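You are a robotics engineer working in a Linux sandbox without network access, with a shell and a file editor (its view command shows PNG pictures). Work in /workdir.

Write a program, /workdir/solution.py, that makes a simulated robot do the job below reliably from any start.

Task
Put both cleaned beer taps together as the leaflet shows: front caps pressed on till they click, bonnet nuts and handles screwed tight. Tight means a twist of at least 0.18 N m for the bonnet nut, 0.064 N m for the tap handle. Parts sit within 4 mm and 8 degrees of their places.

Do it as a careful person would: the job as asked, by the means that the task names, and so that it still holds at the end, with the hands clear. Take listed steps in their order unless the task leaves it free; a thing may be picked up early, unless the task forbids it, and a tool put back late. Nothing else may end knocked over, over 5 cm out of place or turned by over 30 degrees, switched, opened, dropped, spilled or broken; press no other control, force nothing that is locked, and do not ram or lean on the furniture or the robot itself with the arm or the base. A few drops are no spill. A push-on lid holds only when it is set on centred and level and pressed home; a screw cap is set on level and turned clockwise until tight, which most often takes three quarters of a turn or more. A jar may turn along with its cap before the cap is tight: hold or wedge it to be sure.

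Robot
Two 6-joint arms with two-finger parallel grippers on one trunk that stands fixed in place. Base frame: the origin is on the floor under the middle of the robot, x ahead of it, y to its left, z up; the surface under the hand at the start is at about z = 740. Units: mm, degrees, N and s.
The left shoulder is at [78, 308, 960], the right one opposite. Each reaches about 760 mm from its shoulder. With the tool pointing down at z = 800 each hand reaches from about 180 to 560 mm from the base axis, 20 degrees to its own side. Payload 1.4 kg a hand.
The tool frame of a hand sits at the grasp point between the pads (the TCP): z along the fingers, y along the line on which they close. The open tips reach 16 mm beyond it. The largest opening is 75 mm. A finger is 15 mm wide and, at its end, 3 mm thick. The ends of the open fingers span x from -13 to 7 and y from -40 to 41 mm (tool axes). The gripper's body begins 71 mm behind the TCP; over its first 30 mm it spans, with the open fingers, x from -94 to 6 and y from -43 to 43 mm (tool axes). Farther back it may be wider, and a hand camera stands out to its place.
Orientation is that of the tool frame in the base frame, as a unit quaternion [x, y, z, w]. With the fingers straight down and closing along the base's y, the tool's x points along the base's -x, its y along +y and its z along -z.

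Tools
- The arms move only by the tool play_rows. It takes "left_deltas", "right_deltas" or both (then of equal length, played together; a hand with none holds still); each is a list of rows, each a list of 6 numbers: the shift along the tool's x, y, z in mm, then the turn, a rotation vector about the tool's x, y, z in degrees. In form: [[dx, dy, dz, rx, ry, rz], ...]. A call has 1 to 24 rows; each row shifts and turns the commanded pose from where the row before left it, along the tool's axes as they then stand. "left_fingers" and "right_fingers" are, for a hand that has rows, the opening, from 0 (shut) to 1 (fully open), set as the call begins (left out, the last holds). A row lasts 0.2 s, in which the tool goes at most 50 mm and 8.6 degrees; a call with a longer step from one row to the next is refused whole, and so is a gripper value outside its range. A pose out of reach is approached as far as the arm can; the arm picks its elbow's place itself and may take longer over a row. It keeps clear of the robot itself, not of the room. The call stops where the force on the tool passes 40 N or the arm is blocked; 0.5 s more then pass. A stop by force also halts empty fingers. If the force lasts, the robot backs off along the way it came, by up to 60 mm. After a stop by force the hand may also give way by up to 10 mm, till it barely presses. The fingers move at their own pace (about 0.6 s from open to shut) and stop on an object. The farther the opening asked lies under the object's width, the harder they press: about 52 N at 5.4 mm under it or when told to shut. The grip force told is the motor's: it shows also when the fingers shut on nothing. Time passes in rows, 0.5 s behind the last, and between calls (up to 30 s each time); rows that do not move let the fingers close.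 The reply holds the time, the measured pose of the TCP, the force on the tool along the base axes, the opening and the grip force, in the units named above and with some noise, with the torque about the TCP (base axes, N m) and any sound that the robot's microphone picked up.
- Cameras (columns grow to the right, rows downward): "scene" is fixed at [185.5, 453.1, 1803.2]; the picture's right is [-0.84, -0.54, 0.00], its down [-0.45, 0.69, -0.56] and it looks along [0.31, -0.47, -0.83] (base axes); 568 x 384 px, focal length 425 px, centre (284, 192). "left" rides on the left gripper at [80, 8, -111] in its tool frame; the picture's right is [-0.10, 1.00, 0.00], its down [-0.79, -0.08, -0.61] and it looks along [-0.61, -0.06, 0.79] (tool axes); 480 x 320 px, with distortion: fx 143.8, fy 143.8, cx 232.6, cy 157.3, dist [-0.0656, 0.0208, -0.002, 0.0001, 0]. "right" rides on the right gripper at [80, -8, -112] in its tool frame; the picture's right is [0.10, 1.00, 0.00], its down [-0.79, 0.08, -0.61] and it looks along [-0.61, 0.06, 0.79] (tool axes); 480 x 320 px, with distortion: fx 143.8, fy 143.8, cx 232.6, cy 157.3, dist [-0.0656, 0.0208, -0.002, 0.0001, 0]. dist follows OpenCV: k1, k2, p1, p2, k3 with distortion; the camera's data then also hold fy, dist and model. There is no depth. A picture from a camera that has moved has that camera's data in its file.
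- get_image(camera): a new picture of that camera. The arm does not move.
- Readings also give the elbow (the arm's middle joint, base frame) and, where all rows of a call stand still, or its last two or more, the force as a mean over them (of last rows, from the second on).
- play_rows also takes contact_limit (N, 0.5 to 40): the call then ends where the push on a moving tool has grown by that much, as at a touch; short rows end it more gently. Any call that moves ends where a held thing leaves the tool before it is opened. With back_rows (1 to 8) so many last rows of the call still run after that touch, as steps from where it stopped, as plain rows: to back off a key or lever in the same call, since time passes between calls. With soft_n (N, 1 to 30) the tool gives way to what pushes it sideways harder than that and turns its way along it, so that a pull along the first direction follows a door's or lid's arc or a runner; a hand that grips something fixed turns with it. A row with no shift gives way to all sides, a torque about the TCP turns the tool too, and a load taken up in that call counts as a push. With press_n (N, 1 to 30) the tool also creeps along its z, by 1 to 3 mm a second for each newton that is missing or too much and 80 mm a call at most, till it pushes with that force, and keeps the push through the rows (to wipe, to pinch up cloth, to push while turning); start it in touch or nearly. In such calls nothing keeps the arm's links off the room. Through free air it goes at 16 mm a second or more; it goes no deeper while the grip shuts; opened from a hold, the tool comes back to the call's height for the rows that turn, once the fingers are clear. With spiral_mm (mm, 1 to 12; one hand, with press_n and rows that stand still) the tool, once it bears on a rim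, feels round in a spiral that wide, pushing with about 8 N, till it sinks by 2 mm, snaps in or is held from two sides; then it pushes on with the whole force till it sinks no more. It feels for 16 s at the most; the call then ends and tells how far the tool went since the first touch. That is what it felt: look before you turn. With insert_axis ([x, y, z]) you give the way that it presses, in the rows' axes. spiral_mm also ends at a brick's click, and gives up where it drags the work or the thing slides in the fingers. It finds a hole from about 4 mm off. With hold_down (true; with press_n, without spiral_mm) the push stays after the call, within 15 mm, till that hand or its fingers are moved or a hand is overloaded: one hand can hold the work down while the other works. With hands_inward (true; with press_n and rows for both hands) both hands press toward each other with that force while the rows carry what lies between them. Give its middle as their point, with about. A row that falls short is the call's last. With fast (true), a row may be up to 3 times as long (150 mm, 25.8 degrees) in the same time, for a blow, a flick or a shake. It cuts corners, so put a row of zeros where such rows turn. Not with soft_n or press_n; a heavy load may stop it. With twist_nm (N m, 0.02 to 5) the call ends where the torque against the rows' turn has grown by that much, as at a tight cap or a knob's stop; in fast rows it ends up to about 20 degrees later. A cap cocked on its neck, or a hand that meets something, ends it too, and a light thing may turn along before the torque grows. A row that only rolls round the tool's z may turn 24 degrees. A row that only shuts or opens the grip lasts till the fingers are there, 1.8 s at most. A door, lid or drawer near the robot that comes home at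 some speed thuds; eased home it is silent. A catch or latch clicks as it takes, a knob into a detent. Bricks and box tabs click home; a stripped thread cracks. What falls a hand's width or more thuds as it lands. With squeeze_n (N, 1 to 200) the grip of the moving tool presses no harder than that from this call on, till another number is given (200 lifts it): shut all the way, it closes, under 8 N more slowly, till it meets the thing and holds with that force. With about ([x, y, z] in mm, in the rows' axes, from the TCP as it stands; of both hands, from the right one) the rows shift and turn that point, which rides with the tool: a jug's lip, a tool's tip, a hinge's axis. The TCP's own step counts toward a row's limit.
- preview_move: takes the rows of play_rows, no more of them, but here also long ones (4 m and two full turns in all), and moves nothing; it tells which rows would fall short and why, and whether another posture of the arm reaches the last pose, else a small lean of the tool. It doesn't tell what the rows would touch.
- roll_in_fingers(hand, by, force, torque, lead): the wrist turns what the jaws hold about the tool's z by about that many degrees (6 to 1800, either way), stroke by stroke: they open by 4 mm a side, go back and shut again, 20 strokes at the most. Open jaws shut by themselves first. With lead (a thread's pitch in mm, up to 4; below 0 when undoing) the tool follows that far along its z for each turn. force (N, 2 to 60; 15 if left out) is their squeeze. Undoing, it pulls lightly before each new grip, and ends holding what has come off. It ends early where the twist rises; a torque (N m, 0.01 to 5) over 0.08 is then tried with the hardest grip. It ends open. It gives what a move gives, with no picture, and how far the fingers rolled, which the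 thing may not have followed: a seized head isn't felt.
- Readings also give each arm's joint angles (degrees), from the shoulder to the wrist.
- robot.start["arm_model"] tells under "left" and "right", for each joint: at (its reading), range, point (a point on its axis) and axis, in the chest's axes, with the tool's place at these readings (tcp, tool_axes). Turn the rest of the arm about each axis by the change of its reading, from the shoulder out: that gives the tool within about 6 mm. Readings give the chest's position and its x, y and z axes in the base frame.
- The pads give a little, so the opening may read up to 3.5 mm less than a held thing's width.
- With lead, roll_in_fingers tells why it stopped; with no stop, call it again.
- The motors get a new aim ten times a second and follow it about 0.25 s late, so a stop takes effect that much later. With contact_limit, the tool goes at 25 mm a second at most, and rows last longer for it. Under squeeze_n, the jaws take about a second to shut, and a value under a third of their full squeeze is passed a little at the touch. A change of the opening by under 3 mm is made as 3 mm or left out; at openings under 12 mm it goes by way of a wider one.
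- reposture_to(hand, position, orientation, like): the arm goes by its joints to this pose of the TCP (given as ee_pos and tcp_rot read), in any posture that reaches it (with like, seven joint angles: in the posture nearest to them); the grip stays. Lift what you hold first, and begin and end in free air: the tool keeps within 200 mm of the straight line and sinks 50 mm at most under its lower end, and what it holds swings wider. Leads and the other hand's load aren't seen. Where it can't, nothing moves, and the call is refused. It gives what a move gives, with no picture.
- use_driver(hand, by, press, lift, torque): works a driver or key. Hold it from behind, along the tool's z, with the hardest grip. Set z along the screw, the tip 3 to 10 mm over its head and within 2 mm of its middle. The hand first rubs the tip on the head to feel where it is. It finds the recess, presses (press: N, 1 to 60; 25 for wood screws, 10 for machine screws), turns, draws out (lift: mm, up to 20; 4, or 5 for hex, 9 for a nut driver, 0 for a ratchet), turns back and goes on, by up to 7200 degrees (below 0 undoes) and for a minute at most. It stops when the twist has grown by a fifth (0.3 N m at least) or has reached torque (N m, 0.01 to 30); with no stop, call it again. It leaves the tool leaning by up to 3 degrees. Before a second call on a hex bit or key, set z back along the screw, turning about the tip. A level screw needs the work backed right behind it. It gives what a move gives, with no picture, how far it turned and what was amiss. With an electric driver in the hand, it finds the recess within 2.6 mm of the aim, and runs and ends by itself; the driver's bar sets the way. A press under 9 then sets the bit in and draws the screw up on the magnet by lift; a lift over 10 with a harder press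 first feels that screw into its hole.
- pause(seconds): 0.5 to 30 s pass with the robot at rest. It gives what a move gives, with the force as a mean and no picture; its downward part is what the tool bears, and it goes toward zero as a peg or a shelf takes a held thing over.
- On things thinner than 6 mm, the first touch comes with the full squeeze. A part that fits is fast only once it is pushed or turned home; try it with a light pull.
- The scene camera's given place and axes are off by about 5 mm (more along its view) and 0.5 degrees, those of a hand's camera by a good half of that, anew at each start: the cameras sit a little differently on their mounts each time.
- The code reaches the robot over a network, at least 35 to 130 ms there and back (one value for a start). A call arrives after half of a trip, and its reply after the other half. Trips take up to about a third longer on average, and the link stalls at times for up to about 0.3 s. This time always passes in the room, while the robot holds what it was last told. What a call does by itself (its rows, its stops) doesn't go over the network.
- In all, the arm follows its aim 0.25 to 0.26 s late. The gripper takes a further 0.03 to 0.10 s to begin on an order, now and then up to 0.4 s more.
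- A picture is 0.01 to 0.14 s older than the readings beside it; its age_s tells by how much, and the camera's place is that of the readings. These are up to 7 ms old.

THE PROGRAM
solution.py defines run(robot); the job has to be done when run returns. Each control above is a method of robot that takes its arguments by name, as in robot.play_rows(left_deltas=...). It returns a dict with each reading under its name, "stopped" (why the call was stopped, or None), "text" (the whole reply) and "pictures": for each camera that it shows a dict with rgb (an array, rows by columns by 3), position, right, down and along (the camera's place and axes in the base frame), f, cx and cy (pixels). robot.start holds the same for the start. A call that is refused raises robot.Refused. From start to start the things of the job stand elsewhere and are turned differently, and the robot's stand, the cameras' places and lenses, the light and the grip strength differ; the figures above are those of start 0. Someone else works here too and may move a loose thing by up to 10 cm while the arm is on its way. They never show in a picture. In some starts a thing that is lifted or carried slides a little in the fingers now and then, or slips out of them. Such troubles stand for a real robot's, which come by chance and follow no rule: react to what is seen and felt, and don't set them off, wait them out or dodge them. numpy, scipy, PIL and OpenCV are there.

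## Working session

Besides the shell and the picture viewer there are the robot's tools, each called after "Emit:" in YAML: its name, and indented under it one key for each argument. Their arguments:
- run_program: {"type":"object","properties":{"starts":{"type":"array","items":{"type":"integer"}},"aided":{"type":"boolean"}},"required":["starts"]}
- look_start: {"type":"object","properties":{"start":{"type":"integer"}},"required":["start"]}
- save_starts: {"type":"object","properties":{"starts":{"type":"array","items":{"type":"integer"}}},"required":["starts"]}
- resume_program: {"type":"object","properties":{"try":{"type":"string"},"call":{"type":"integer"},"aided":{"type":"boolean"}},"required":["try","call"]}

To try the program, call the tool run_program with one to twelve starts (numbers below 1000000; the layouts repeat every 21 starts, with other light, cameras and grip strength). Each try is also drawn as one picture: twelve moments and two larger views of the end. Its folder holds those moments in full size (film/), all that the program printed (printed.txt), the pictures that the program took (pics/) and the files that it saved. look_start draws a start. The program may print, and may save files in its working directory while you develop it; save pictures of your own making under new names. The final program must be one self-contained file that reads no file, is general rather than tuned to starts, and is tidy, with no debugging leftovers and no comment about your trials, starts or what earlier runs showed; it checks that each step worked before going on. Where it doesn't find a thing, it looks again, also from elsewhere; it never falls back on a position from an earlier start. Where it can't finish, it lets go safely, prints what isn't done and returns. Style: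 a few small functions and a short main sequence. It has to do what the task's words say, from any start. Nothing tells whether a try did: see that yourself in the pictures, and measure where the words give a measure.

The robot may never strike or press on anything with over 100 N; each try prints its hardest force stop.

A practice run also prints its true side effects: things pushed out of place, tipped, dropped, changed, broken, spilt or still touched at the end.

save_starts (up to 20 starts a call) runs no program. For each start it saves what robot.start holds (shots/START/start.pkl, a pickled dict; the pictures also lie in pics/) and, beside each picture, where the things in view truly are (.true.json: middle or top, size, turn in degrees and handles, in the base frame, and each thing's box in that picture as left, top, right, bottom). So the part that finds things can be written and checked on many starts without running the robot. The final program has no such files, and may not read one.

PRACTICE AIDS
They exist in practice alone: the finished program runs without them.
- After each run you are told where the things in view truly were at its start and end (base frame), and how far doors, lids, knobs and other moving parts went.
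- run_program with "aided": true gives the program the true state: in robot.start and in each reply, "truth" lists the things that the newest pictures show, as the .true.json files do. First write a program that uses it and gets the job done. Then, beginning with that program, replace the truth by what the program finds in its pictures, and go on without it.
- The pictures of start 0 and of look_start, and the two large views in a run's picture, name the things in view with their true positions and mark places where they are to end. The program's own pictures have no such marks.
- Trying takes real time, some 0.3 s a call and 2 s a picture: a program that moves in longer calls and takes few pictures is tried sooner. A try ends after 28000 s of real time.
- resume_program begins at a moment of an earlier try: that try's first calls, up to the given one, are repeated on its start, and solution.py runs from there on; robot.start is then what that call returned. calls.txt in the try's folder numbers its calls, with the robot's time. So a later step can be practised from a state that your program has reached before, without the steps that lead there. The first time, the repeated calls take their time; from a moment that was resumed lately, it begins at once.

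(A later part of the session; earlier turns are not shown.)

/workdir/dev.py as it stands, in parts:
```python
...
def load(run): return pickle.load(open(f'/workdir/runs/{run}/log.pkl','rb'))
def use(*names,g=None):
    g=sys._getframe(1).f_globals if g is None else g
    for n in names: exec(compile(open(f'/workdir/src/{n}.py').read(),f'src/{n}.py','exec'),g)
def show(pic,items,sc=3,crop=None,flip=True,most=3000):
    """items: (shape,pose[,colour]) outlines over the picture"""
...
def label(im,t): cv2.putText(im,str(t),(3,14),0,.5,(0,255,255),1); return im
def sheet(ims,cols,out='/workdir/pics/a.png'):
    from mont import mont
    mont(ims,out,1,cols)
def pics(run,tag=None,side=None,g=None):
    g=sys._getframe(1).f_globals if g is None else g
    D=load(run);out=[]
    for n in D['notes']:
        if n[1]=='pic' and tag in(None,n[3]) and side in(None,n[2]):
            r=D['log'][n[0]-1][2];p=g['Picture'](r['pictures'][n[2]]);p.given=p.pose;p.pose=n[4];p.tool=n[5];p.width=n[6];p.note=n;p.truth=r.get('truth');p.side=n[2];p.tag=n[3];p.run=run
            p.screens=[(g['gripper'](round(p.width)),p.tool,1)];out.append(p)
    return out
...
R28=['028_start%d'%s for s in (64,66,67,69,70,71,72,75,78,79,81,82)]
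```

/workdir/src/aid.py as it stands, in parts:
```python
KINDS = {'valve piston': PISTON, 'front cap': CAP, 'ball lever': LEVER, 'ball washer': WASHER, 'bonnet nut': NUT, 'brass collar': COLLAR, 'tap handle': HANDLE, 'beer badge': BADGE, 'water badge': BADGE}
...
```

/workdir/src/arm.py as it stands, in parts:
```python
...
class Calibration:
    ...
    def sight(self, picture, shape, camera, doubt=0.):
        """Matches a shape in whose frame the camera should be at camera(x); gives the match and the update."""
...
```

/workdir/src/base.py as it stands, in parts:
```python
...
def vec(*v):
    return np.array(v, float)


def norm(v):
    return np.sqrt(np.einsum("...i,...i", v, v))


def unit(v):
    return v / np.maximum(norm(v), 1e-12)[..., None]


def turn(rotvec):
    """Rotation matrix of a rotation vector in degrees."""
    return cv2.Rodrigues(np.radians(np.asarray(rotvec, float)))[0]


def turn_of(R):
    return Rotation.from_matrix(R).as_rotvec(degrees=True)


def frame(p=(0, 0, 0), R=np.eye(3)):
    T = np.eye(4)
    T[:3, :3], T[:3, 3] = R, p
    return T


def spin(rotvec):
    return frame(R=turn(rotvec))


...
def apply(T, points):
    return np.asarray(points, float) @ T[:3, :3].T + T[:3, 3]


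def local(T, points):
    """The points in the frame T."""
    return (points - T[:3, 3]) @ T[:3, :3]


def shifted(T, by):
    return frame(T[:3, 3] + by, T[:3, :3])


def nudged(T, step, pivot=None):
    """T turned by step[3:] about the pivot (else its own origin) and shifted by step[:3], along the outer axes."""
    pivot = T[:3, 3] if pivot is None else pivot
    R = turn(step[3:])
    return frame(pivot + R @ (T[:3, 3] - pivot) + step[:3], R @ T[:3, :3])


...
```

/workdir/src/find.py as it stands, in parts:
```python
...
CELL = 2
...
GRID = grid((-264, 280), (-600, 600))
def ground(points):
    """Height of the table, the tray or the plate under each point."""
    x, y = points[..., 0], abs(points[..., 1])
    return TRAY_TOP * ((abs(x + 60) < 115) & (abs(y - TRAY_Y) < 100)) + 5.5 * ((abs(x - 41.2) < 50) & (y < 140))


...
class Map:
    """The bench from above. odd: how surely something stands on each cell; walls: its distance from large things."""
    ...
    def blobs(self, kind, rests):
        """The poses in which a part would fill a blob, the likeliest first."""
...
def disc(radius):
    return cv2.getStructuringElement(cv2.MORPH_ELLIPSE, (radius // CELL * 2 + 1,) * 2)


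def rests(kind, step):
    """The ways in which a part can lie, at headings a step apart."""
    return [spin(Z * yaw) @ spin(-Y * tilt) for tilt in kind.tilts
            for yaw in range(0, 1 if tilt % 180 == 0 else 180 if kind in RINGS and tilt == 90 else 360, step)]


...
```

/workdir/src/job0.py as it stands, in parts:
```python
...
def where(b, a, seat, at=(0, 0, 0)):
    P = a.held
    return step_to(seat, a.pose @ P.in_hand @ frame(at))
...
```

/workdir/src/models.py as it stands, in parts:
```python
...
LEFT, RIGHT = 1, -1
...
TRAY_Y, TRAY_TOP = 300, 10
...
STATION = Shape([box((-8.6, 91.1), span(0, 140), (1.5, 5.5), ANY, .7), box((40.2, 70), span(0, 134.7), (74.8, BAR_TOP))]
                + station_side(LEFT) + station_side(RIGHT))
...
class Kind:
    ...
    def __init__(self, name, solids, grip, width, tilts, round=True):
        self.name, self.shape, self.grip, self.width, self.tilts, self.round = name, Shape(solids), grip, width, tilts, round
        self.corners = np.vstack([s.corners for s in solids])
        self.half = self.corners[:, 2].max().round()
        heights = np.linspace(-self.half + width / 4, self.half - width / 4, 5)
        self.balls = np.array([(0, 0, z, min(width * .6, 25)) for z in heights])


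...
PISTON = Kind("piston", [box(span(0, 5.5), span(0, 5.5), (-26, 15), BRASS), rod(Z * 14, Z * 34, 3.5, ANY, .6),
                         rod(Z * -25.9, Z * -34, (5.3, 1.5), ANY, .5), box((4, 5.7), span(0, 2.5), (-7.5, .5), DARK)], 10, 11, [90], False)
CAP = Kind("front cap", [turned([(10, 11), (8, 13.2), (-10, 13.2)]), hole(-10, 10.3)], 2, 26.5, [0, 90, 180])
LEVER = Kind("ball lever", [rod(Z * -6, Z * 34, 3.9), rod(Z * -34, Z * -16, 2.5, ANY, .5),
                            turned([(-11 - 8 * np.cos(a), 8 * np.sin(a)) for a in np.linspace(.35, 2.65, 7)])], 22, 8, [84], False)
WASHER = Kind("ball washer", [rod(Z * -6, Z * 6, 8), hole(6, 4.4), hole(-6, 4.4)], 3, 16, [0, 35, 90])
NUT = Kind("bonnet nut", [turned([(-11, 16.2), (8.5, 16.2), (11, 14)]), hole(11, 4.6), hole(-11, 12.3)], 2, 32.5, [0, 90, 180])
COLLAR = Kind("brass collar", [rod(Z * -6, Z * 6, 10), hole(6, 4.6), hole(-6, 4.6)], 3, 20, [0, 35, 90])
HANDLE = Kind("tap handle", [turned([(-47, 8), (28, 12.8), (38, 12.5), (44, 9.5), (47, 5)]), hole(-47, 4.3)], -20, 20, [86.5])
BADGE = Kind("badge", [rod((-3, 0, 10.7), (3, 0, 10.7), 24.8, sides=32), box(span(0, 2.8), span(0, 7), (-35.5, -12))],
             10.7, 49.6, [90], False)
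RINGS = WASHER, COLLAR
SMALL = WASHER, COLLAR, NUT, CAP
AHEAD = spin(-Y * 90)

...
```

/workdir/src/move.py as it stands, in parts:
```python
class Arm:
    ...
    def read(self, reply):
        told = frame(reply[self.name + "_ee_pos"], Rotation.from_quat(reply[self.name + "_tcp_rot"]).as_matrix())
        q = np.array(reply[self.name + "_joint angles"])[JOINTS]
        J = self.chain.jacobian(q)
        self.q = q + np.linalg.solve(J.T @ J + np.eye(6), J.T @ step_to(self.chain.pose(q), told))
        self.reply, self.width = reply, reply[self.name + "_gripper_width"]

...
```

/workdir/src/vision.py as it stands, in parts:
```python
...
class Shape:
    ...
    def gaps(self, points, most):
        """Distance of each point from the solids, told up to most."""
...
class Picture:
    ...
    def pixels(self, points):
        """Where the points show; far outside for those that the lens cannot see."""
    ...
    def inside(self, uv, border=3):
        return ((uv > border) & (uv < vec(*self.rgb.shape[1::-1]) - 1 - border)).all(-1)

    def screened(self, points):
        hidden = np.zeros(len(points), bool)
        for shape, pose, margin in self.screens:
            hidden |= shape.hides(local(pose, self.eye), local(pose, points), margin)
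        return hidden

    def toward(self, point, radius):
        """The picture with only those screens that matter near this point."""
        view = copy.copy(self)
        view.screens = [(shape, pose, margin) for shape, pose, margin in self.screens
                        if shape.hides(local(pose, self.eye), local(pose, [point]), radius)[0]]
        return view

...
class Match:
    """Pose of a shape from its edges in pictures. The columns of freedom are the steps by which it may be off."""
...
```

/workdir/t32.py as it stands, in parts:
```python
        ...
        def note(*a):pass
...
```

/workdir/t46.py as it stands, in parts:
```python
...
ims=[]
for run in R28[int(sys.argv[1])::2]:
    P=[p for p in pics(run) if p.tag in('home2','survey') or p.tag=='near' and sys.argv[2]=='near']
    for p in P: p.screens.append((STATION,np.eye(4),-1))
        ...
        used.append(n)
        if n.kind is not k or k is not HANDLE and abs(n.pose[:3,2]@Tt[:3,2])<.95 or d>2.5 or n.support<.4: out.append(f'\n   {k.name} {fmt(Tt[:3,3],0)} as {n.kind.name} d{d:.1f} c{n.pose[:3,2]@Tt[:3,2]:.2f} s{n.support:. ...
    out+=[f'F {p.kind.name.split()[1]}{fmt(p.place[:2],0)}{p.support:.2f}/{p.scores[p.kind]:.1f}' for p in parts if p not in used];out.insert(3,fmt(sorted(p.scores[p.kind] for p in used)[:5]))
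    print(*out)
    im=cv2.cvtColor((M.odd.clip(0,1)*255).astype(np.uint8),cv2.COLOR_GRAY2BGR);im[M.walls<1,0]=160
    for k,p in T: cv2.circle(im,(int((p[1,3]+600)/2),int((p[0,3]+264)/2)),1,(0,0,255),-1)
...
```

View /workdir/pics/a.png

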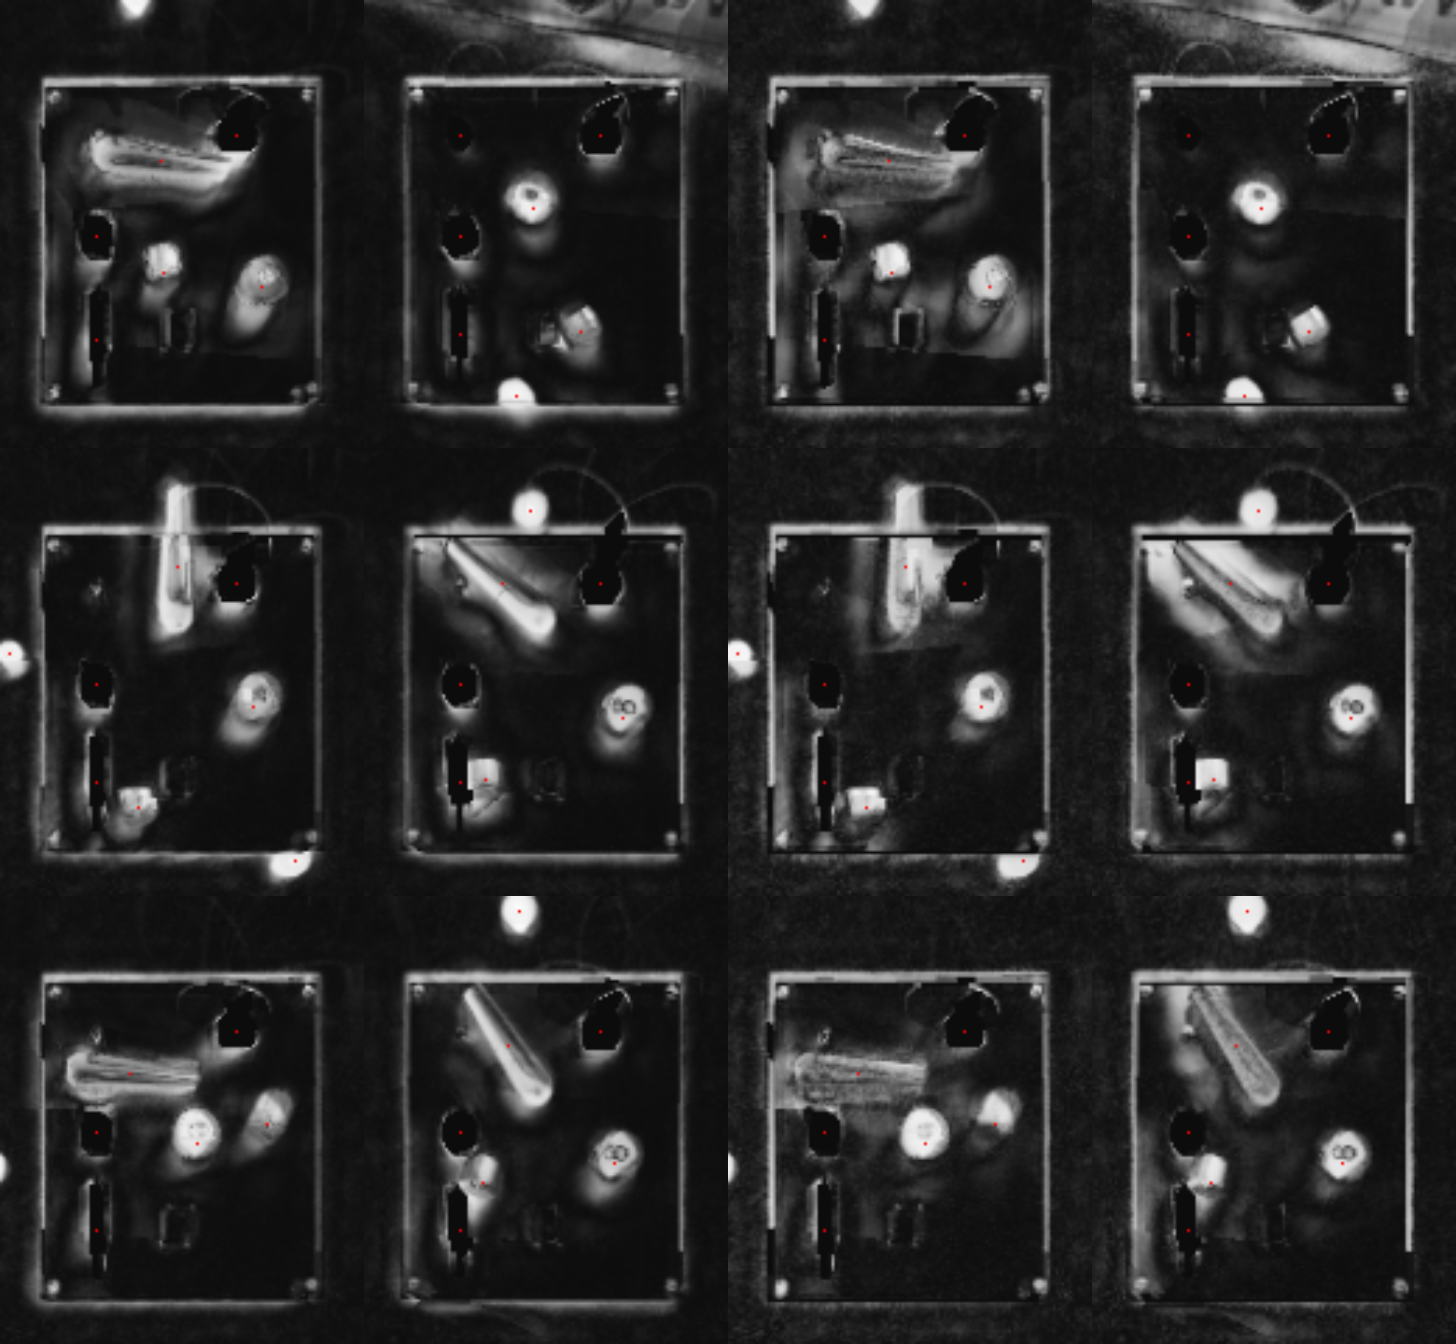

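```bash
cd /workdir; export OMP_NUM_THREADS=1 OPENBLAS_NUM_THREADS=1
cat > t50.py <<'EOF'
from dev import *
use('base','vision','models','arm','move','find','bench','aid')
D=pickle.load(open('maps.pkl','rb'))[int(sys.argv[1])::2];K={k.name:k for k in KINDS.values()}
heights=ground(GRID);floor=GRID+Z*heights[...,None]
def residuals(V,er=3):
    surfaces=[cv2.erode(np.uint8(heights==h),np.ones((er,er))) for h in np.unique(heights)];out=[]
    for eye,seen,col in V:
        seen=np.unpackbits(seen)[:heights.size].reshape(heights.shape);sight=floor-eye;colours=np.log(np.float32(col)+15);L=C=0
        for s in surfaces:
            mask=trust=np.float32(seen*s)
            for size in (51,41,25):
                around=cv2.blur(colours*trust[...,None],(size,size))/(cv2.blur(trust,(size,size))[...,None]+1e-6)
                d=colours-around;light=(d[...,0]+d[...,1]+d[...,2])/3;hue=norm(d-light[...,None])
                trust=mask/(1+((np.maximum(light,-.7*light)**2+9*hue**2)/.15**2)**2)
            L=L+mask*light;C=C+mask*hue
        w=seen*sum(surfaces)*(-sight[...,2]/norm(sight))**3*144**2/norm(sight)**2
        out.append((np.float32(sight/sight[...,2:])[...,1::-1],np.float32(w),L,C))
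    return out
CELLS=np.float32((GRID-GRID[0,0])[...,1::-1]/CELL)
def odd(R,h,bright,dark,chroma,eps=.05):
    tot=0
    for slope,w,L,C in R:
        o=np.maximum(bright*L,-dark*L)**2+(chroma*C)**2
        tot=tot+cv2.remap(np.dstack([w*np.log(eps+o/(o+.05)),w]),CELLS-h/CELL*slope,None,cv2.INTER_LINEAR)
    return np.float32(np.exp((tot[...,0]+.01*np.log(eps))/(tot[...,1]+.01)))
res={}
for run,T,V in D:
    R=residuals(V);M=Map.__new__(Map);M.walls=np.where((GRID[...,0]>62)&(GRID[...,1]<-400)|(GRID[...,0]>180),0,100)
    for name,kinds,kind,cfgs in (('ring',RINGS,COLLAR,[(h,1,d,4,op) for h in (8,11) for d in (0,.3) for op in(0,4)]),
          ('big',(NUT,CAP),CAP,[(h,1,d,c,op) for h in (17,21) for d in (0,.3) for c in(4,6) for op in(0,4)]),
          ('handle',(HANDLE,),HANDLE,[(h,b,d,3,op) for h in (7,12) for b,d in ((0,.6),(.5,.6),(1,1)) for op in(0,4)])):
        for h,b,d,c,op in cfgs:
            F=odd(R,h,b,d,c);M.odd=cv2.morphologyEx(cv2.morphologyEx(F,cv2.MORPH_CLOSE,disc(2)),cv2.MORPH_OPEN,disc(op)) if op else F
            B=np.array([p[:3,3] for p in M.blobs(kind,rests(kind,15)[:12] if kind is HANDLE else [np.eye(4)])]+[(999,0,0)])
            tr=np.array([t[:3,3] for k,t in T if K[k] in SMALL or K[k] is HANDLE and t[2,3]<40])
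            false=cdist(B[:,:2],tr[:,:2]).min(1)>15
            for k,t in T:
                if K[k] in kinds and t[2,3]<40:
                    dd=norm(B[:,:2]-t[:2,3]);i=dd.argmin();res.setdefault((name,h,b,d,c,op),[]).append((dd[i],false[:i].sum(),*(B[i,:2]-t[:2,3])))
pickle.dump(res,open(f'h{sys.argv[1]}.pkl','wb'))
EOF
python3 t50.py 0 & python3 t50.py 1; wait
python3 - <<'EOF'
import pickle,numpy as np
np.set_printoptions(precision=1,suppress=True,linewidth=200)
A,B=[pickle.load(open(f'/workdir/h{i}.pkl','rb')) for i in (0,1)]
for k in A:
    r=np.array(A[k]+B[k]);print(k,len(r),'d',np.median(r[:,0]).round(1),np.sort(r[:,0])[-5:],'false before',np.sort(r[:,1])[-6:],'bias',np.median(r[:,2:],0))
EOF
```

```text
('ring', 8, 1, 0, 4, 0) 88 d 1.0 [ 6.3  7.3  9.2 14.9 57.4] false before [ 0.  0.  4.  7. 27. 34.] bias [0. 0.]
('ring', 8, 1, 0, 4, 4) 88 d 1.0 [ 5.1  7.3  9.2 14.9 70.8] false before [ 0.  0.  2.  7. 13. 16.] bias [0. 0.]
('ring', 8, 1, 0.3, 4, 0) 88 d 1.0 [ 6.3  7.3  8.1  9.2 14.9] false before [ 0.  0.  6.  9. 36. 48.] bias [0. 0.]
('ring', 8, 1, 0.3, 4, 4) 88 d 1.0 [ 5.1  7.3  9.2 14.9 64.8] false before [ 0.  1.  4.  8. 18. 21.] bias [0. 0.]
('ring', 11, 1, 0, 4, 0) 88 d 1.4 [ 5.   5.4 16.4 57.3 64.5] false before [ 0.  0.  7.  8. 25. 33.] bias [0. 0.]
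('ring', 11, 1, 0, 4, 4) 88 d 1.4 [  4.    5.4  16.4  72.6 131. ] false before [ 0.  0.  4.  8.  8. 12.] bias [0. 0.]
('ring', 11, 1, 0.3, 4, 0) 88 d 1.4 [ 4.1  5.4 16.4 57.3 64.5] false before [ 0.  1.  8. 12. 36. 40.] bias [0. 0.]
('ring', 11, 1, 0.3, 4, 4) 88 d 1.4 [  4.    5.4  16.4  71.2 135.5] false before [ 0.  0.  8.  8. 16. 16.] bias [0. 0.]
('big', 17, 1, 0, 4, 0) 88 d 3.2 [6.4 7.1 7.1 8.2 8.5] false before [0. 0. 1. 1. 2. 3.] bias [3. 0.]
('big', 17, 1, 0, 4, 4) 88 d 3.1 [6.4 7.  7.1 8.2 8.5] false before [1. 1. 2. 2. 2. 2.] bias [3. 0.]
('big', 17, 1, 0, 6, 0) 88 d 3.4 [6.7 7.  7.1 7.1 7.3] false before [0. 0. 0. 1. 1. 2.] bias [3. 0.]
('big', 17, 1, 0, 6, 4) 88 d 3.1 [6.4 6.7 7.  7.1 7.1] false before [1. 1. 1. 1. 1. 2.] bias [3. 0.]
('big', 17, 1, 0.3, 4, 0) 88 d 4.0 [6.7 7.  7.1 7.1 8.1] false before [0. 1. 1. 1. 2. 4.] bias [3. 0.]
('big', 17, 1, 0.3, 4, 4) 88 d 3.2 [7.  7.1 7.1 8.1 8.5] false before [1. 1. 1. 2. 2. 3.] bias [3. 0.]
('big', 17, 1, 0.3, 6, 0) 88 d 3.6 [7.1 7.3 7.3 7.3 8.1] false before [1. 1. 1. 1. 2. 3.] bias [3. 0.]
('big', 17, 1, 0.3, 6, 4) 88 d 3.2 [7.  7.  7.1 7.1 8.1] false before [1. 1. 1. 2. 2. 2.] bias [3. 0.]
('big', 21, 1, 0, 4, 0) 88 d 2.2 [5.1 5.1 6.1 6.3 6.4] false before [0. 0. 1. 1. 1. 2.] bias [2. 0.]
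('big', 21, 1, 0, 4, 4) 88 d 2.1 [5.1 5.1 6.1 6.3 6.4] false before [1. 1. 1. 2. 2. 2.] bias [1.5 0. ]
('big', 21, 1, 0, 6, 0) 88 d 2.2 [5.1 5.4 6.1 6.3 6.4] false before [0. 1. 1. 1. 1. 1.] bias [2. 0.]
('big', 21, 1, 0, 6, 4) 88 d 2.0 [5.1 5.1 6.1 6.3 7. ] false before [1. 1. 1. 1. 1. 2.] bias [1.5 0. ]
('big', 21, 1, 0.3, 4, 0) 88 d 2.2 [5.1 5.1 5.8 6.3 6.4] false before [0. 0. 1. 1. 2. 3.] bias [2. 0.]
('big', 21, 1, 0.3, 4, 4) 88 d 2.2 [5.  5.  5.1 5.1 6.4] false before [1. 1. 1. 1. 2. 3.] bias [2. 0.]
('big', 21, 1, 0.3, 6, 0) 88 d 2.2 [5.1 5.4 5.8 6.3 6.4] false before [1. 1. 1. 1. 1. 2.] bias [2. 0.]
('big', 21, 1, 0.3, 6, 4) 88 d 2.2 [5.1 5.1 6.3 6.4 7. ] false before [1. 1. 1. 1. 1. 1.] bias [2. 0.]
('handle', 7, 0, 0.6, 3, 0) 33 d 4.5 [12.1 13.  22.8 23.8 25.8] false before [1. 1. 2. 2. 2. 4.] bias [-3.  0.]
('handle', 7, 0, 0.6, 3, 4) 33 d 5.0 [18.2 19.9 22.5 22.8 27.5] false before [2. 2. 2. 4. 5. 5.] bias [-3.  1.]
('handle', 7, 0.5, 0.6, 3, 0) 33 d 5.0 [12.1 14.3 21.  23.  23.8] false before [1. 2. 2. 3. 3. 3.] bias [-3.  0.]
('handle', 7, 0.5, 0.6, 3, 4) 33 d 4.5 [14.3 18.2 19.9 21.  23. ] false before [2. 3. 3. 4. 5. 5.] bias [-1.  0.]
('handle', 7, 1, 1, 3, 0) 33 d 6.7 [13.9 14.3 18.4 23.  23.7] false before [ 2.  2.  4.  4.  4. 10.] bias [-4.  1.]
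('handle', 7, 1, 1, 3, 4) 33 d 6.3 [16.8 21.  21.8 23.  28.2] false before [ 2.  3.  4.  5.  9. 11.] bias [-5.  1.]
('handle', 12, 0, 0.6, 3, 0) 33 d 6.7 [13.4 13.9 14.3 24.7 30.9] false before [1. 1. 1. 1. 3. 4.] bias [-5.  1.]
('handle', 12, 0, 0.6, 3, 4) 33 d 6.7 [14.  15.8 28.4 29.2 33.6] false before [1. 1. 1. 2. 5. 6.] bias [-5.  1.]
('handle', 12, 0.5, 0.6, 3, 0) 33 d 6.0 [11.  13.9 14.3 22.8 29.2] false before [1. 2. 2. 3. 3. 4.] bias [-3.  1.]
('handle', 12, 0.5, 0.6, 3, 4) 33 d 5.8 [11.  12.  12.  15.8 30.4] false before [2. 2. 2. 2. 2. 3.] bias [-2.  1.]
('handle', 12, 1, 1, 3, 0) 33 d 7.1 [12.  12.  12.1 15.8 25.5] false before [ 2.  2.  3.  3.  3. 13.] bias [-4.  1.]
('handle', 12, 1, 1, 3, 4) 33 d 7.6 [12.  12.  13.  14.3 15.8] false before [ 3.  3.  3.  4.  5. 10.] bias [-4.  1.]
```

```bash
cd /workdir; export OMP_NUM_THREADS=1 OPENBLAS_NUM_THREADS=1
cat > t51.py <<'EOF'
from dev import *
use('base','vision','models','arm','move','find','bench','aid')
D=pickle.load(open('maps.pkl','rb'));ims=[]
heights=ground(GRID)
for run,T,V in D[:21]:
    tot=wt=0;best=-np.ones(heights.shape)
    for eye,seen,col in V:
        seen=np.unpackbits(seen)[:heights.size].reshape(heights.shape);c=np.log(np.float32(col)+15)
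        g=c[...,1]-(c[...,0]+c[...,2])/2
        ref=np.median(g[(seen>0)&(heights==0)&(GRID[...,0]<60)]) if ((seen>0)&(heights==0)&(GRID[...,0]<60)).sum()>500 else .35
        best=np.maximum(best,np.where(seen,g/ref,-1))
    im=cv2.applyColorMap(np.uint8(best.clip(0,1)*255),cv2.COLORMAP_JET);im[best==-1]=0
    ims.append(label(np.ascontiguousarray(im[::-1,::-1][:150,60:]),run))
sheet(ims,3)
EOF
python3 t51.py
```

```text
(no output)
```

View /workdir/pics/a.png

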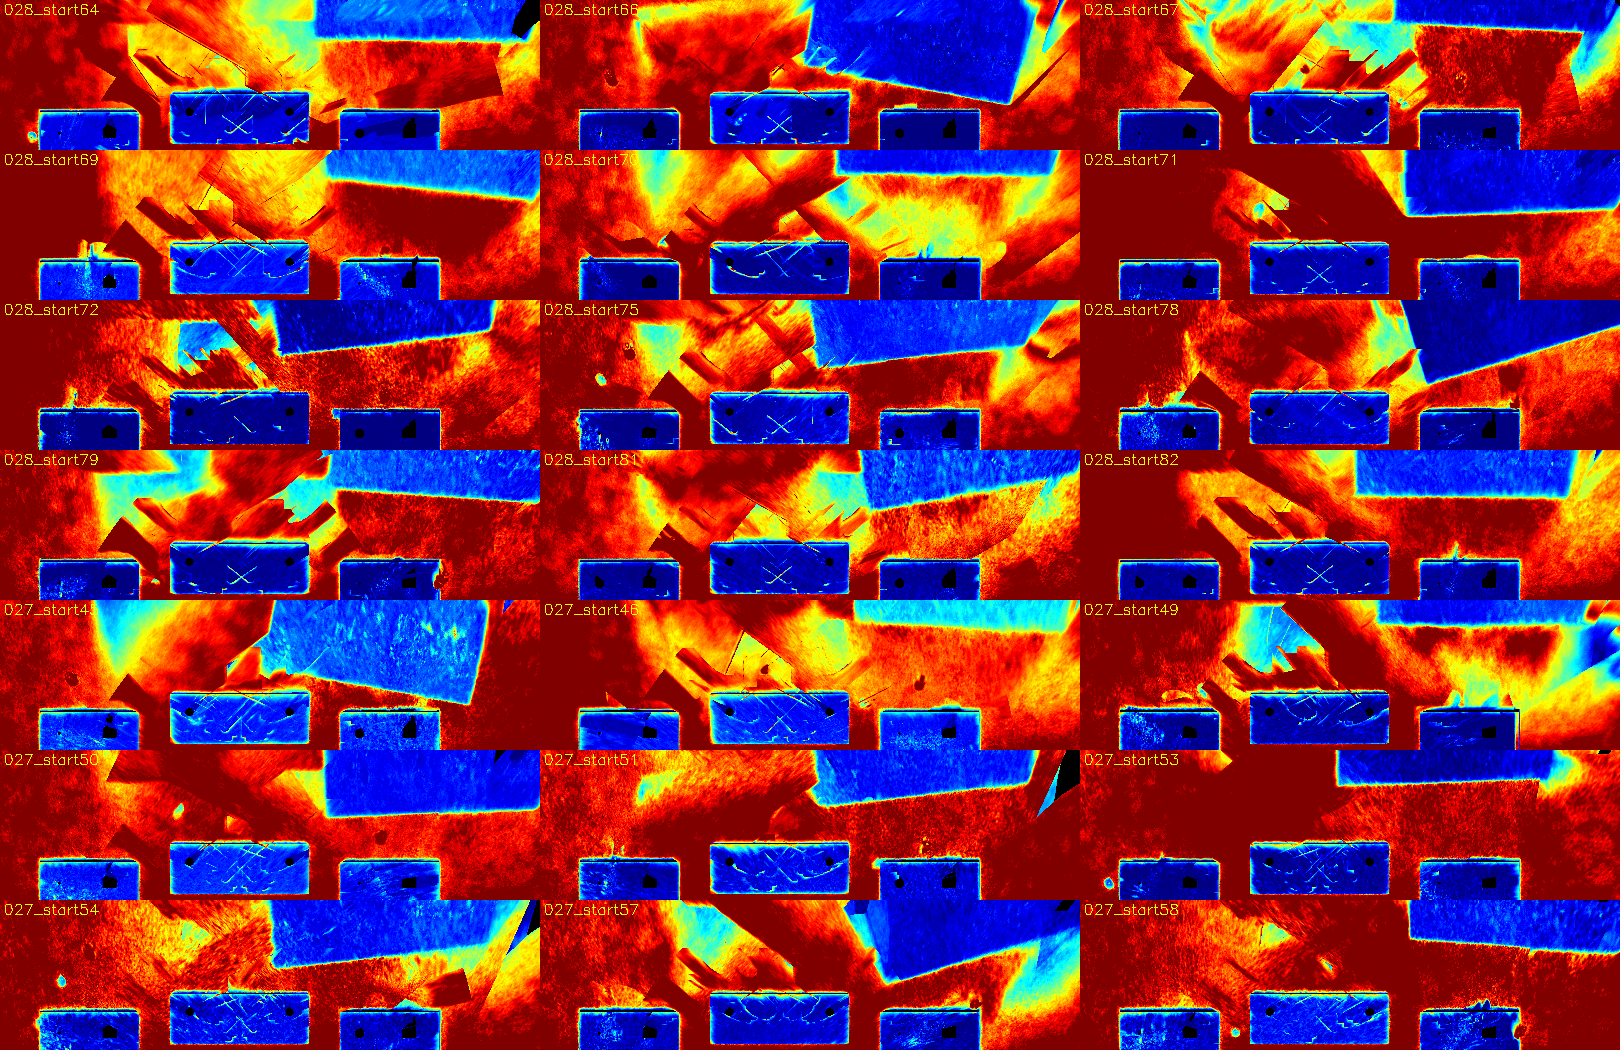

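```bash
cd /workdir; export OMP_NUM_THREADS=1 OPENBLAS_NUM_THREADS=1
cat > src/find.py <<'EOF'
# ---------------------------------------------------------------- finding the station and the loose parts

TABLE_Z = 740
CELL = 2


def grid(x, y):
    return np.stack(np.meshgrid(np.arange(*x, CELL), np.arange(*y, CELL), 0., indexing="ij"), -1)[:, :, 0]


GRID = grid((-256, 280), (-580, 580))


def ground(points):
    """Height of the table, the tray or the plate under each point."""
    x, y = points[..., 0], abs(points[..., 1])
    return TRAY_TOP * ((abs(x + 60) < 115) & (abs(y - TRAY_Y) < 100)) + 5.5 * ((abs(x - 41.2) < 50) & (y < 140))


def disc(radius):
    return cv2.getStructuringElement(cv2.MORPH_ELLIPSE, (radius // CELL * 2 + 1,) * 2)


def log_colours(picture, points):
    return np.log(picture.colours(picture.pixels(points)).clip(0) + 15)


def find_station(picture):
    """The station's pose in the robot's frame, from the gaps that its trays and plate leave in the green mat."""
    area, near = grid((50, 950), (-850, 750)) + Z * (TABLE_Z + 8), grid((-240, 140), (-480, 480))
    colours = log_colours(picture, area)
    green = (colours[..., 1] - np.maximum(colours[..., 0], colours[..., 2])).clip(0, .17)
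    green = (green - cv2.blur(green, (45, 45))) * picture.inside(picture.pixels(area))
    best = (0, None)
    for yaw in range(-16, 17, 4):
        mat = np.float32(ground(near @ turn(Z * yaw)) == 0)
        _, score, _, (j, i) = cv2.minMaxLoc(cv2.matchTemplate(green, mat - cv2.blur(mat, (45, 45)), cv2.TM_CCORR))
        best = max(best, (score, frame(area[i, j] - near[0, 0] - Z * 8, turn(Z * yaw))), key=lambda b: b[0])
    pose = Match([picture], STATION, best[1], np.diag([6, 6, 1, .3, .3, 1.5])).pose
    return frame((*pose[:2, 3], TABLE_Z), turn(Z * turn_of(pose[:3, :3])))


class Part:
    def __init__(self, kind, pose, support=1., evidence=0.):
        self.kind, self.pose, self.support, self.evidence = kind, pose, support, evidence
        self.in_hand, self.fitted = None, False

    @property
    def place(self):
        return self.pose[:3, 3]

    def overlaps(self, other):
        return any(a.kind.shape.gaps(local(a.pose, [b.place]), 50)[0] < b.kind.balls[0, 3] / 2 for a, b in ((self, other), (other, self)))


class Map:
    """The bench from above. walls: the distance of each cell from large things that stand on the mat."""

    def __init__(self, pictures):
        heights = ground(GRID)
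        floor, mat = GRID + Z * heights[..., None], heights == 0
        surfaces = [cv2.erode(np.uint8(heights == h), disc(2)) for h in np.unique(heights)]
        self.layers, bare = [], ~mat
        for picture in pictures:
            sight = unit(floor - picture.eye)
            seen = picture.inside(picture.pixels(floor)) & (sight[..., 2] < -.33)
            seen[seen] = ~picture.screened(floor[seen] + sight[seen] * 1.5 + Z * 2)
            colours = log_colours(picture, floor)
            light, hue = sum(self.contrast(colours, np.float32(seen * surface)) for surface in surfaces)
            weight = seen * sum(surfaces) * -sight[..., 2] ** 3 * (picture.f / norm(floor - picture.eye)) ** 2
            self.layers.append((np.float32(sight / sight[..., 2:])[..., 1::-1], np.float32(weight), light, hue))
            green = colours @ vec(-.5, 1, -.5)
            bare |= seen & (green > .42 * np.percentile(np.r_[green[seen & mat], .3], 70))
        large = cv2.morphologyEx(np.uint8(~bare & (GRID[..., 0] > 55)), cv2.MORPH_OPEN, disc(30))
        self.walls = cv2.distanceTransform(1 - large, cv2.DIST_L2, 5).clip(0, 200) * CELL

    @staticmethod
    def contrast(colours, mask):
        """How much each cell of a surface differs in light and in hue from the surface around it."""
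        trust = mask
        for size in ((51, 51), (41, 41), (25, 25)):
            change = colours - cv2.blur(colours * trust[..., None], size) / (cv2.blur(trust, size)[..., None] + 1e-6)
            light = change @ np.full(3, 1 / 3, np.float32)
            hue = norm(change - light[..., None])
            trust = mask / (1 + ((np.maximum(light, -.7 * light) ** 2 + 9 * hue ** 2) / .15 ** 2) ** 2)
        return mask * np.array([light, hue])

    def solid(self, height, dark):
        """How surely something fills each cell at this height; dark weighs what is darker than the ground."""
        cells, sums = np.float32((GRID - GRID[0, 0])[..., 1::-1]), 0
        for slope, weight, light, hue in self.layers:
            odd = np.maximum((1 - dark) * light, -dark * light) ** 2 + (4 * hue) ** 2
            sums = sums + cv2.remap(np.dstack([weight * np.log(.05 + odd / (odd + .05)), weight]),
                                    (cells - height * slope) / CELL, None, cv2.INTER_LINEAR)
        return np.exp((sums[..., 0] - .03) / (sums[..., 1] + .01))

    def blobs(self, kind, rests, height, dark):
        """The poses in which a part would fill a blob, the likeliest first."""
        solid, scores = self.solid(height, dark), []
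        for rest in rests:
            inner = np.zeros((2 * int(kind.half / CELL) + 17,) * 2, np.float32)
            for piece in kind.shape.solids:
                cells = apply(rest, piece.corners)[:, 1::-1] / CELL + len(inner) // 2
                cv2.fillConvexPoly(inner, cv2.convexHull(np.int32(cells * 16)), 1, shift=4)
            outer = cv2.dilate(inner, disc(8)) - inner
            scores.append(cv2.filter2D(solid, -1, inner / inner.sum() - outer / outer.sum()))
        scores = np.float32(scores) * (self.walls > 8)
        best = scores.max(0)
        peaks = np.argwhere((best == cv2.dilate(best, disc(14))) & (best > .08))
        return [resting(kind, rests[scores[:, i, j].argmax()], GRID[i, j]) for i, j in sorted(peaks, key=lambda p: -best[tuple(p)])]


def rests(kind, step):
    """The ways in which a part can lie, at headings a step apart."""
    return [spin(Z * yaw) @ spin(-Y * tilt) for tilt in kind.tilts
            for yaw in range(0, 1 if tilt % 180 == 0 else 180 if kind in RINGS and tilt == 90 else 360, step)]


def resting(kind, rest, place):
    return shifted(rest, vec(*place[:2], ground(place) - apply(rest, kind.corners)[:, 2].min()))


def locate(pictures, kind, pose, spread, **options):
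    """The part of this kind that rests near this pose."""
    upright = abs(pose[2, 2]) > .995
    freedom = (1, 1, .2, .3, .3, .001 if kind.round else 1) if upright else (1, 1, .7, 1.5, 1.5, 4 if kind.half < 20 else 2)
    match = Match(pictures, kind.shape, pose, np.diag(freedom) * spread, **options)
    return Part(kind, match.pose, match.support, (match.support - .22) * match.seen ** .5)


def identify(pictures, kind, pose):
    """The part that fits best where one like this seemed to be."""
    place = pose[:3, 3]
    if kind in RINGS + CUPS:
        guesses = [(k, resting(k, rest, place)) for k in kind.like for rest in rests(k, 30 if k is CAP else 45)]
    elif place[2] - ground(place) < 15:
        guesses = [(kind, nudged(pose, vec(*pose[:3, 2] * along, 0, 0, yaw))) for along in (-14, 0, 14) for yaw in (0, 180)]
    else:
        guesses = [(kind, nudged(pose, vec(0, 0, 0, 0, 0, yaw))) for yaw in (-15, 0, 15)]
    pictures = [p for p in pictures if p.inside(p.pixels(place), 8) and not p.screened(place[None] + Z * 5)[0]]
    pictures = [p.toward(place, 15 + kind.half) for p in sorted(pictures, key=lambda p: norm(p.eye - place))[:4]]
    rough = [locate(pictures, *guess, 3 + kind.half / 20, most=240, limits=(16, 3)) for guess in guesses]
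    fine = [locate(pictures, part.kind, part.pose, 1.5) for part in sorted(rough, key=lambda part: -part.evidence)[:3]]
    return max(fine, key=lambda part: part.evidence)


def holders(side):
    """Where the parts stand that have a holder on the tray."""
    y = side * TRAY_Y
    return [(PISTON, frame((-130, y + 60, 27)) @ AHEAD), (LEVER, frame((-60, y + 60, 48))),
            (HANDLE, frame((12, y + 60, 57))), (BADGE, frame((12, y - 40, 47)))]


def find_parts(pictures, known):
    """The map of the bench, and the known parts with those that the pictures show."""
    parts = list(known)

    def missing(kind):
        return 2 * len(kind.like) - sum(part.kind in kind.like for part in parts)

    def add(candidates):
        for part in sorted(candidates, key=lambda part: -part.evidence):
            if part.support > .3 and missing(part.kind) and not any(map(part.overlaps, parts)):
                parts.append(part)
                for picture in pictures:
                    picture.screens.append((part.kind.shape, part.pose, 1))

    add([identify(pictures, kind, pose) for kind, pose in holders(LEFT) + holders(RIGHT) if missing(kind)])
    bench_map, candidates = Map(pictures), []
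    for kind, height, dark in ((COLLAR, 8, .1), (CAP, 21, 0), (HANDLE, 7, .7), (PISTON, 7, .1), (LEVER, 7, .1), (BADGE, 5, .3)):
        if missing(kind):
            poses = bench_map.blobs(kind, rests(kind, 15) if kind.half > 20 else [np.eye(4)], height, dark)
            poses = [pose for pose in poses if not any(map(Part(kind, pose).overlaps, parts))]
            candidates += [identify(pictures, kind, pose) for pose in poses[:missing(kind) + 8]]
    add(candidates)
    return bench_map, parts
EOF
python3 - <<'EOF'
s=open('/workdir/src/models.py').read()
s=s.replace("RINGS = WASHER, COLLAR\nSMALL = WASHER, COLLAR, NUT, CAP\n","RINGS = WASHER.like = COLLAR.like = WASHER, COLLAR\nCUPS = NUT.like = CAP.like = NUT, CAP\n")
s=s.replace("        self.corners = np.vstack([s.corners for s in solids])\n","        self.like, self.corners = (self,), np.vstack([s.corners for s in solids])\n")
open('/workdir/src/models.py','w').write(s)
s=open('/workdir/t46.py').read()
s=s.replace("p.scores[p.kind]","p.evidence").replace("M.odd.clip","M.solid(8,.1).clip").replace("+600)/2","+580)/2").replace("+264)/2","+256)/2")
s=s.replace("for run in R28[int(sys.argv[1])::2]:","for run in (R28+['027_start%d'%s for s in (45,46,49,50,51,53,54,57,58,61)])[int(sys.argv[1])::2]:").replace("p.tag in('home2','survey')","p.tag in('home2' if run[2]=='8' else 'home','survey')").replace("d>2.5 or n.support<.4","d>3.5 or n.support<.35")
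open('/workdir/t46.py','w').write(s)
EOF
python3 t46.py 0 far > o0.txt & python3 t46.py 1 far > o1.txt; wait; cat o0.txt o1.txt
```

```text
028_start64 21s 16 [3.0 3.5 4.5 4.9 5.3] 
   ball washer [2 414 6] as ball washer d3.1 c0.92 s0.51
028_start67 21s 16 [3.6 4.1 4.4 4.5 4.8] 
   MISSED brass collar [139 28 6] F washer[46 390]0.37/1.5
028_start70 21s 16 [2.7 3.3 3.5 3.8 4.0]
028_start72 21s 16 [2.5 2.9 3.6 4.4 4.7]
028_start78 21s 16 [2.1 2.1 2.5 3.4 3.6] 
   brass collar [63 -391 11] as brass collar d4.9 c-0.46 s0.47
028_start81 18s 16 [3.2 3.6 4.4 4.8 5.2]
027_start45 20s 16 [2.5 2.7 3.8 3.8 4.1] 
   MISSED ball washer [34 85 12] F collar[74 -450]0.40/1.9
027_start49 21s 16 [3.0 3.1 3.3 3.4 3.6] 
   piston [-130 -240 27] as piston d4.8 c1.00 s0.50 
   MISSED ball washer [-230 -445 6] 
   front cap [-66 -282 23] as front cap d4.0 c1.00 s0.42 
   bonnet nut [-77 -346 21] as bonnet nut d6.9 c1.00 s0.40 F washer[-219 -436]0.35/1.3
027_start51 21s 16 [2.3 3.2 3.3 3.4 3.5]
027_start54 20s 16 [1.9 2.5 2.7 3.0 3.6] 
   tap handle [-3 369 21] as tap handle d4.2 c-0.98 s0.55
027_start58 21s 16 [2.4 3.2 3.3 3.7 4.9]
028_start66 20s 16 [3.8 4.2 4.2 4.3 4.4]
028_start69 20s 16 [3.2 3.5 3.6 4.1 4.2] 
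   front cap [-148 330 24] as front cap d3.7 c1.00 s0.49
028_start71 21s 16 [2.8 3.1 3.2 4.1 4.7]
028_start75 21s 16 [2.5 4.0 4.0 4.5 4.5] 
   tap handle [12 -240 57] as tap handle d4.5 c1.00 s0.63
028_start79 22s 16 [3.5 3.5 4.9 5.1 5.4]
028_start82 22s 16 [2.9 3.1 4.4 4.7 4.7]
027_start46 21s 16 [3.2 4.0 4.3 4.8 4.9] 
   MISSED brass collar [139 28 6]
027_start50 21s 16 [2.8 2.9 3.3 3.4 3.7]
027_start53 21s 16 [1.9 3.0 3.2 3.3 3.7] 
   ball washer [10 421 6] as ball washer d1.9 c0.93 s0.60
027_start57 21s 16 [2.2 2.9 3.0 3.3 3.9] 
   brass collar [63 -391 11] as brass collar d2.5 c0.93 s0.44
027_start61 21s 16 [2.7 3.4 3.6 3.8 4.2]
```

```bash
cd /workdir; export OMP_NUM_THREADS=1 OPENBLAS_NUM_THREADS=1
cat > t52.py <<'EOF'
from dev import *
use('base','vision','models','arm','move','find','bench','aid')
P=pics('027_start49',side='right');print([round(p.note[7],2) for p in P])
sheet([show(p,[(STATION,np.eye(4))],1.6) for p in P],2)
for run in R28+['027_start%d'%s for s in (45,46,49,50,51,53,54,57,58,61)]:
    S=np.array([p.note[7] for p in pics(run)]);print(run,np.percentile(S,[0,10,50]))
EOF
python3 t52.py
```

```text
[np.float64(0.62), np.float64(0.49), np.float64(0.45), np.float64(0.49), np.float64(0.65), np.float64(0.7)]
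028_start64 [0.55 0.59 0.66]
028_start66 [0.   0.57 0.63]
028_start67 [0.49 0.55 0.62]
028_start69 [0.48 0.56 0.64]
028_start70 [0.53 0.58 0.64]
028_start71 [0.58 0.64 0.69]
028_start72 [0.53 0.56 0.61]
028_start75 [0.   0.58 0.65]
028_start78 [0.53 0.56 0.64]
028_start79 [0.52 0.55 0.63]
028_start81 [0.57 0.64 0.67]
028_start82 [0.59 0.62 0.68]
027_start45 [0.57 0.58 0.64]
027_start46 [0.56 0.62 0.66]
027_start49 [0.45 0.49 0.62]
027_start50 [0.59 0.6  0.67]
027_start51 [0.53 0.56 0.62]
027_start53 [0.58 0.59 0.64]
027_start54 [0.56 0.57 0.62]
027_start57 [0.58 0.62 0.64]
027_start58 [0.51 0.58 0.61]
027_start61 [0.58 0.62 0.69]
```

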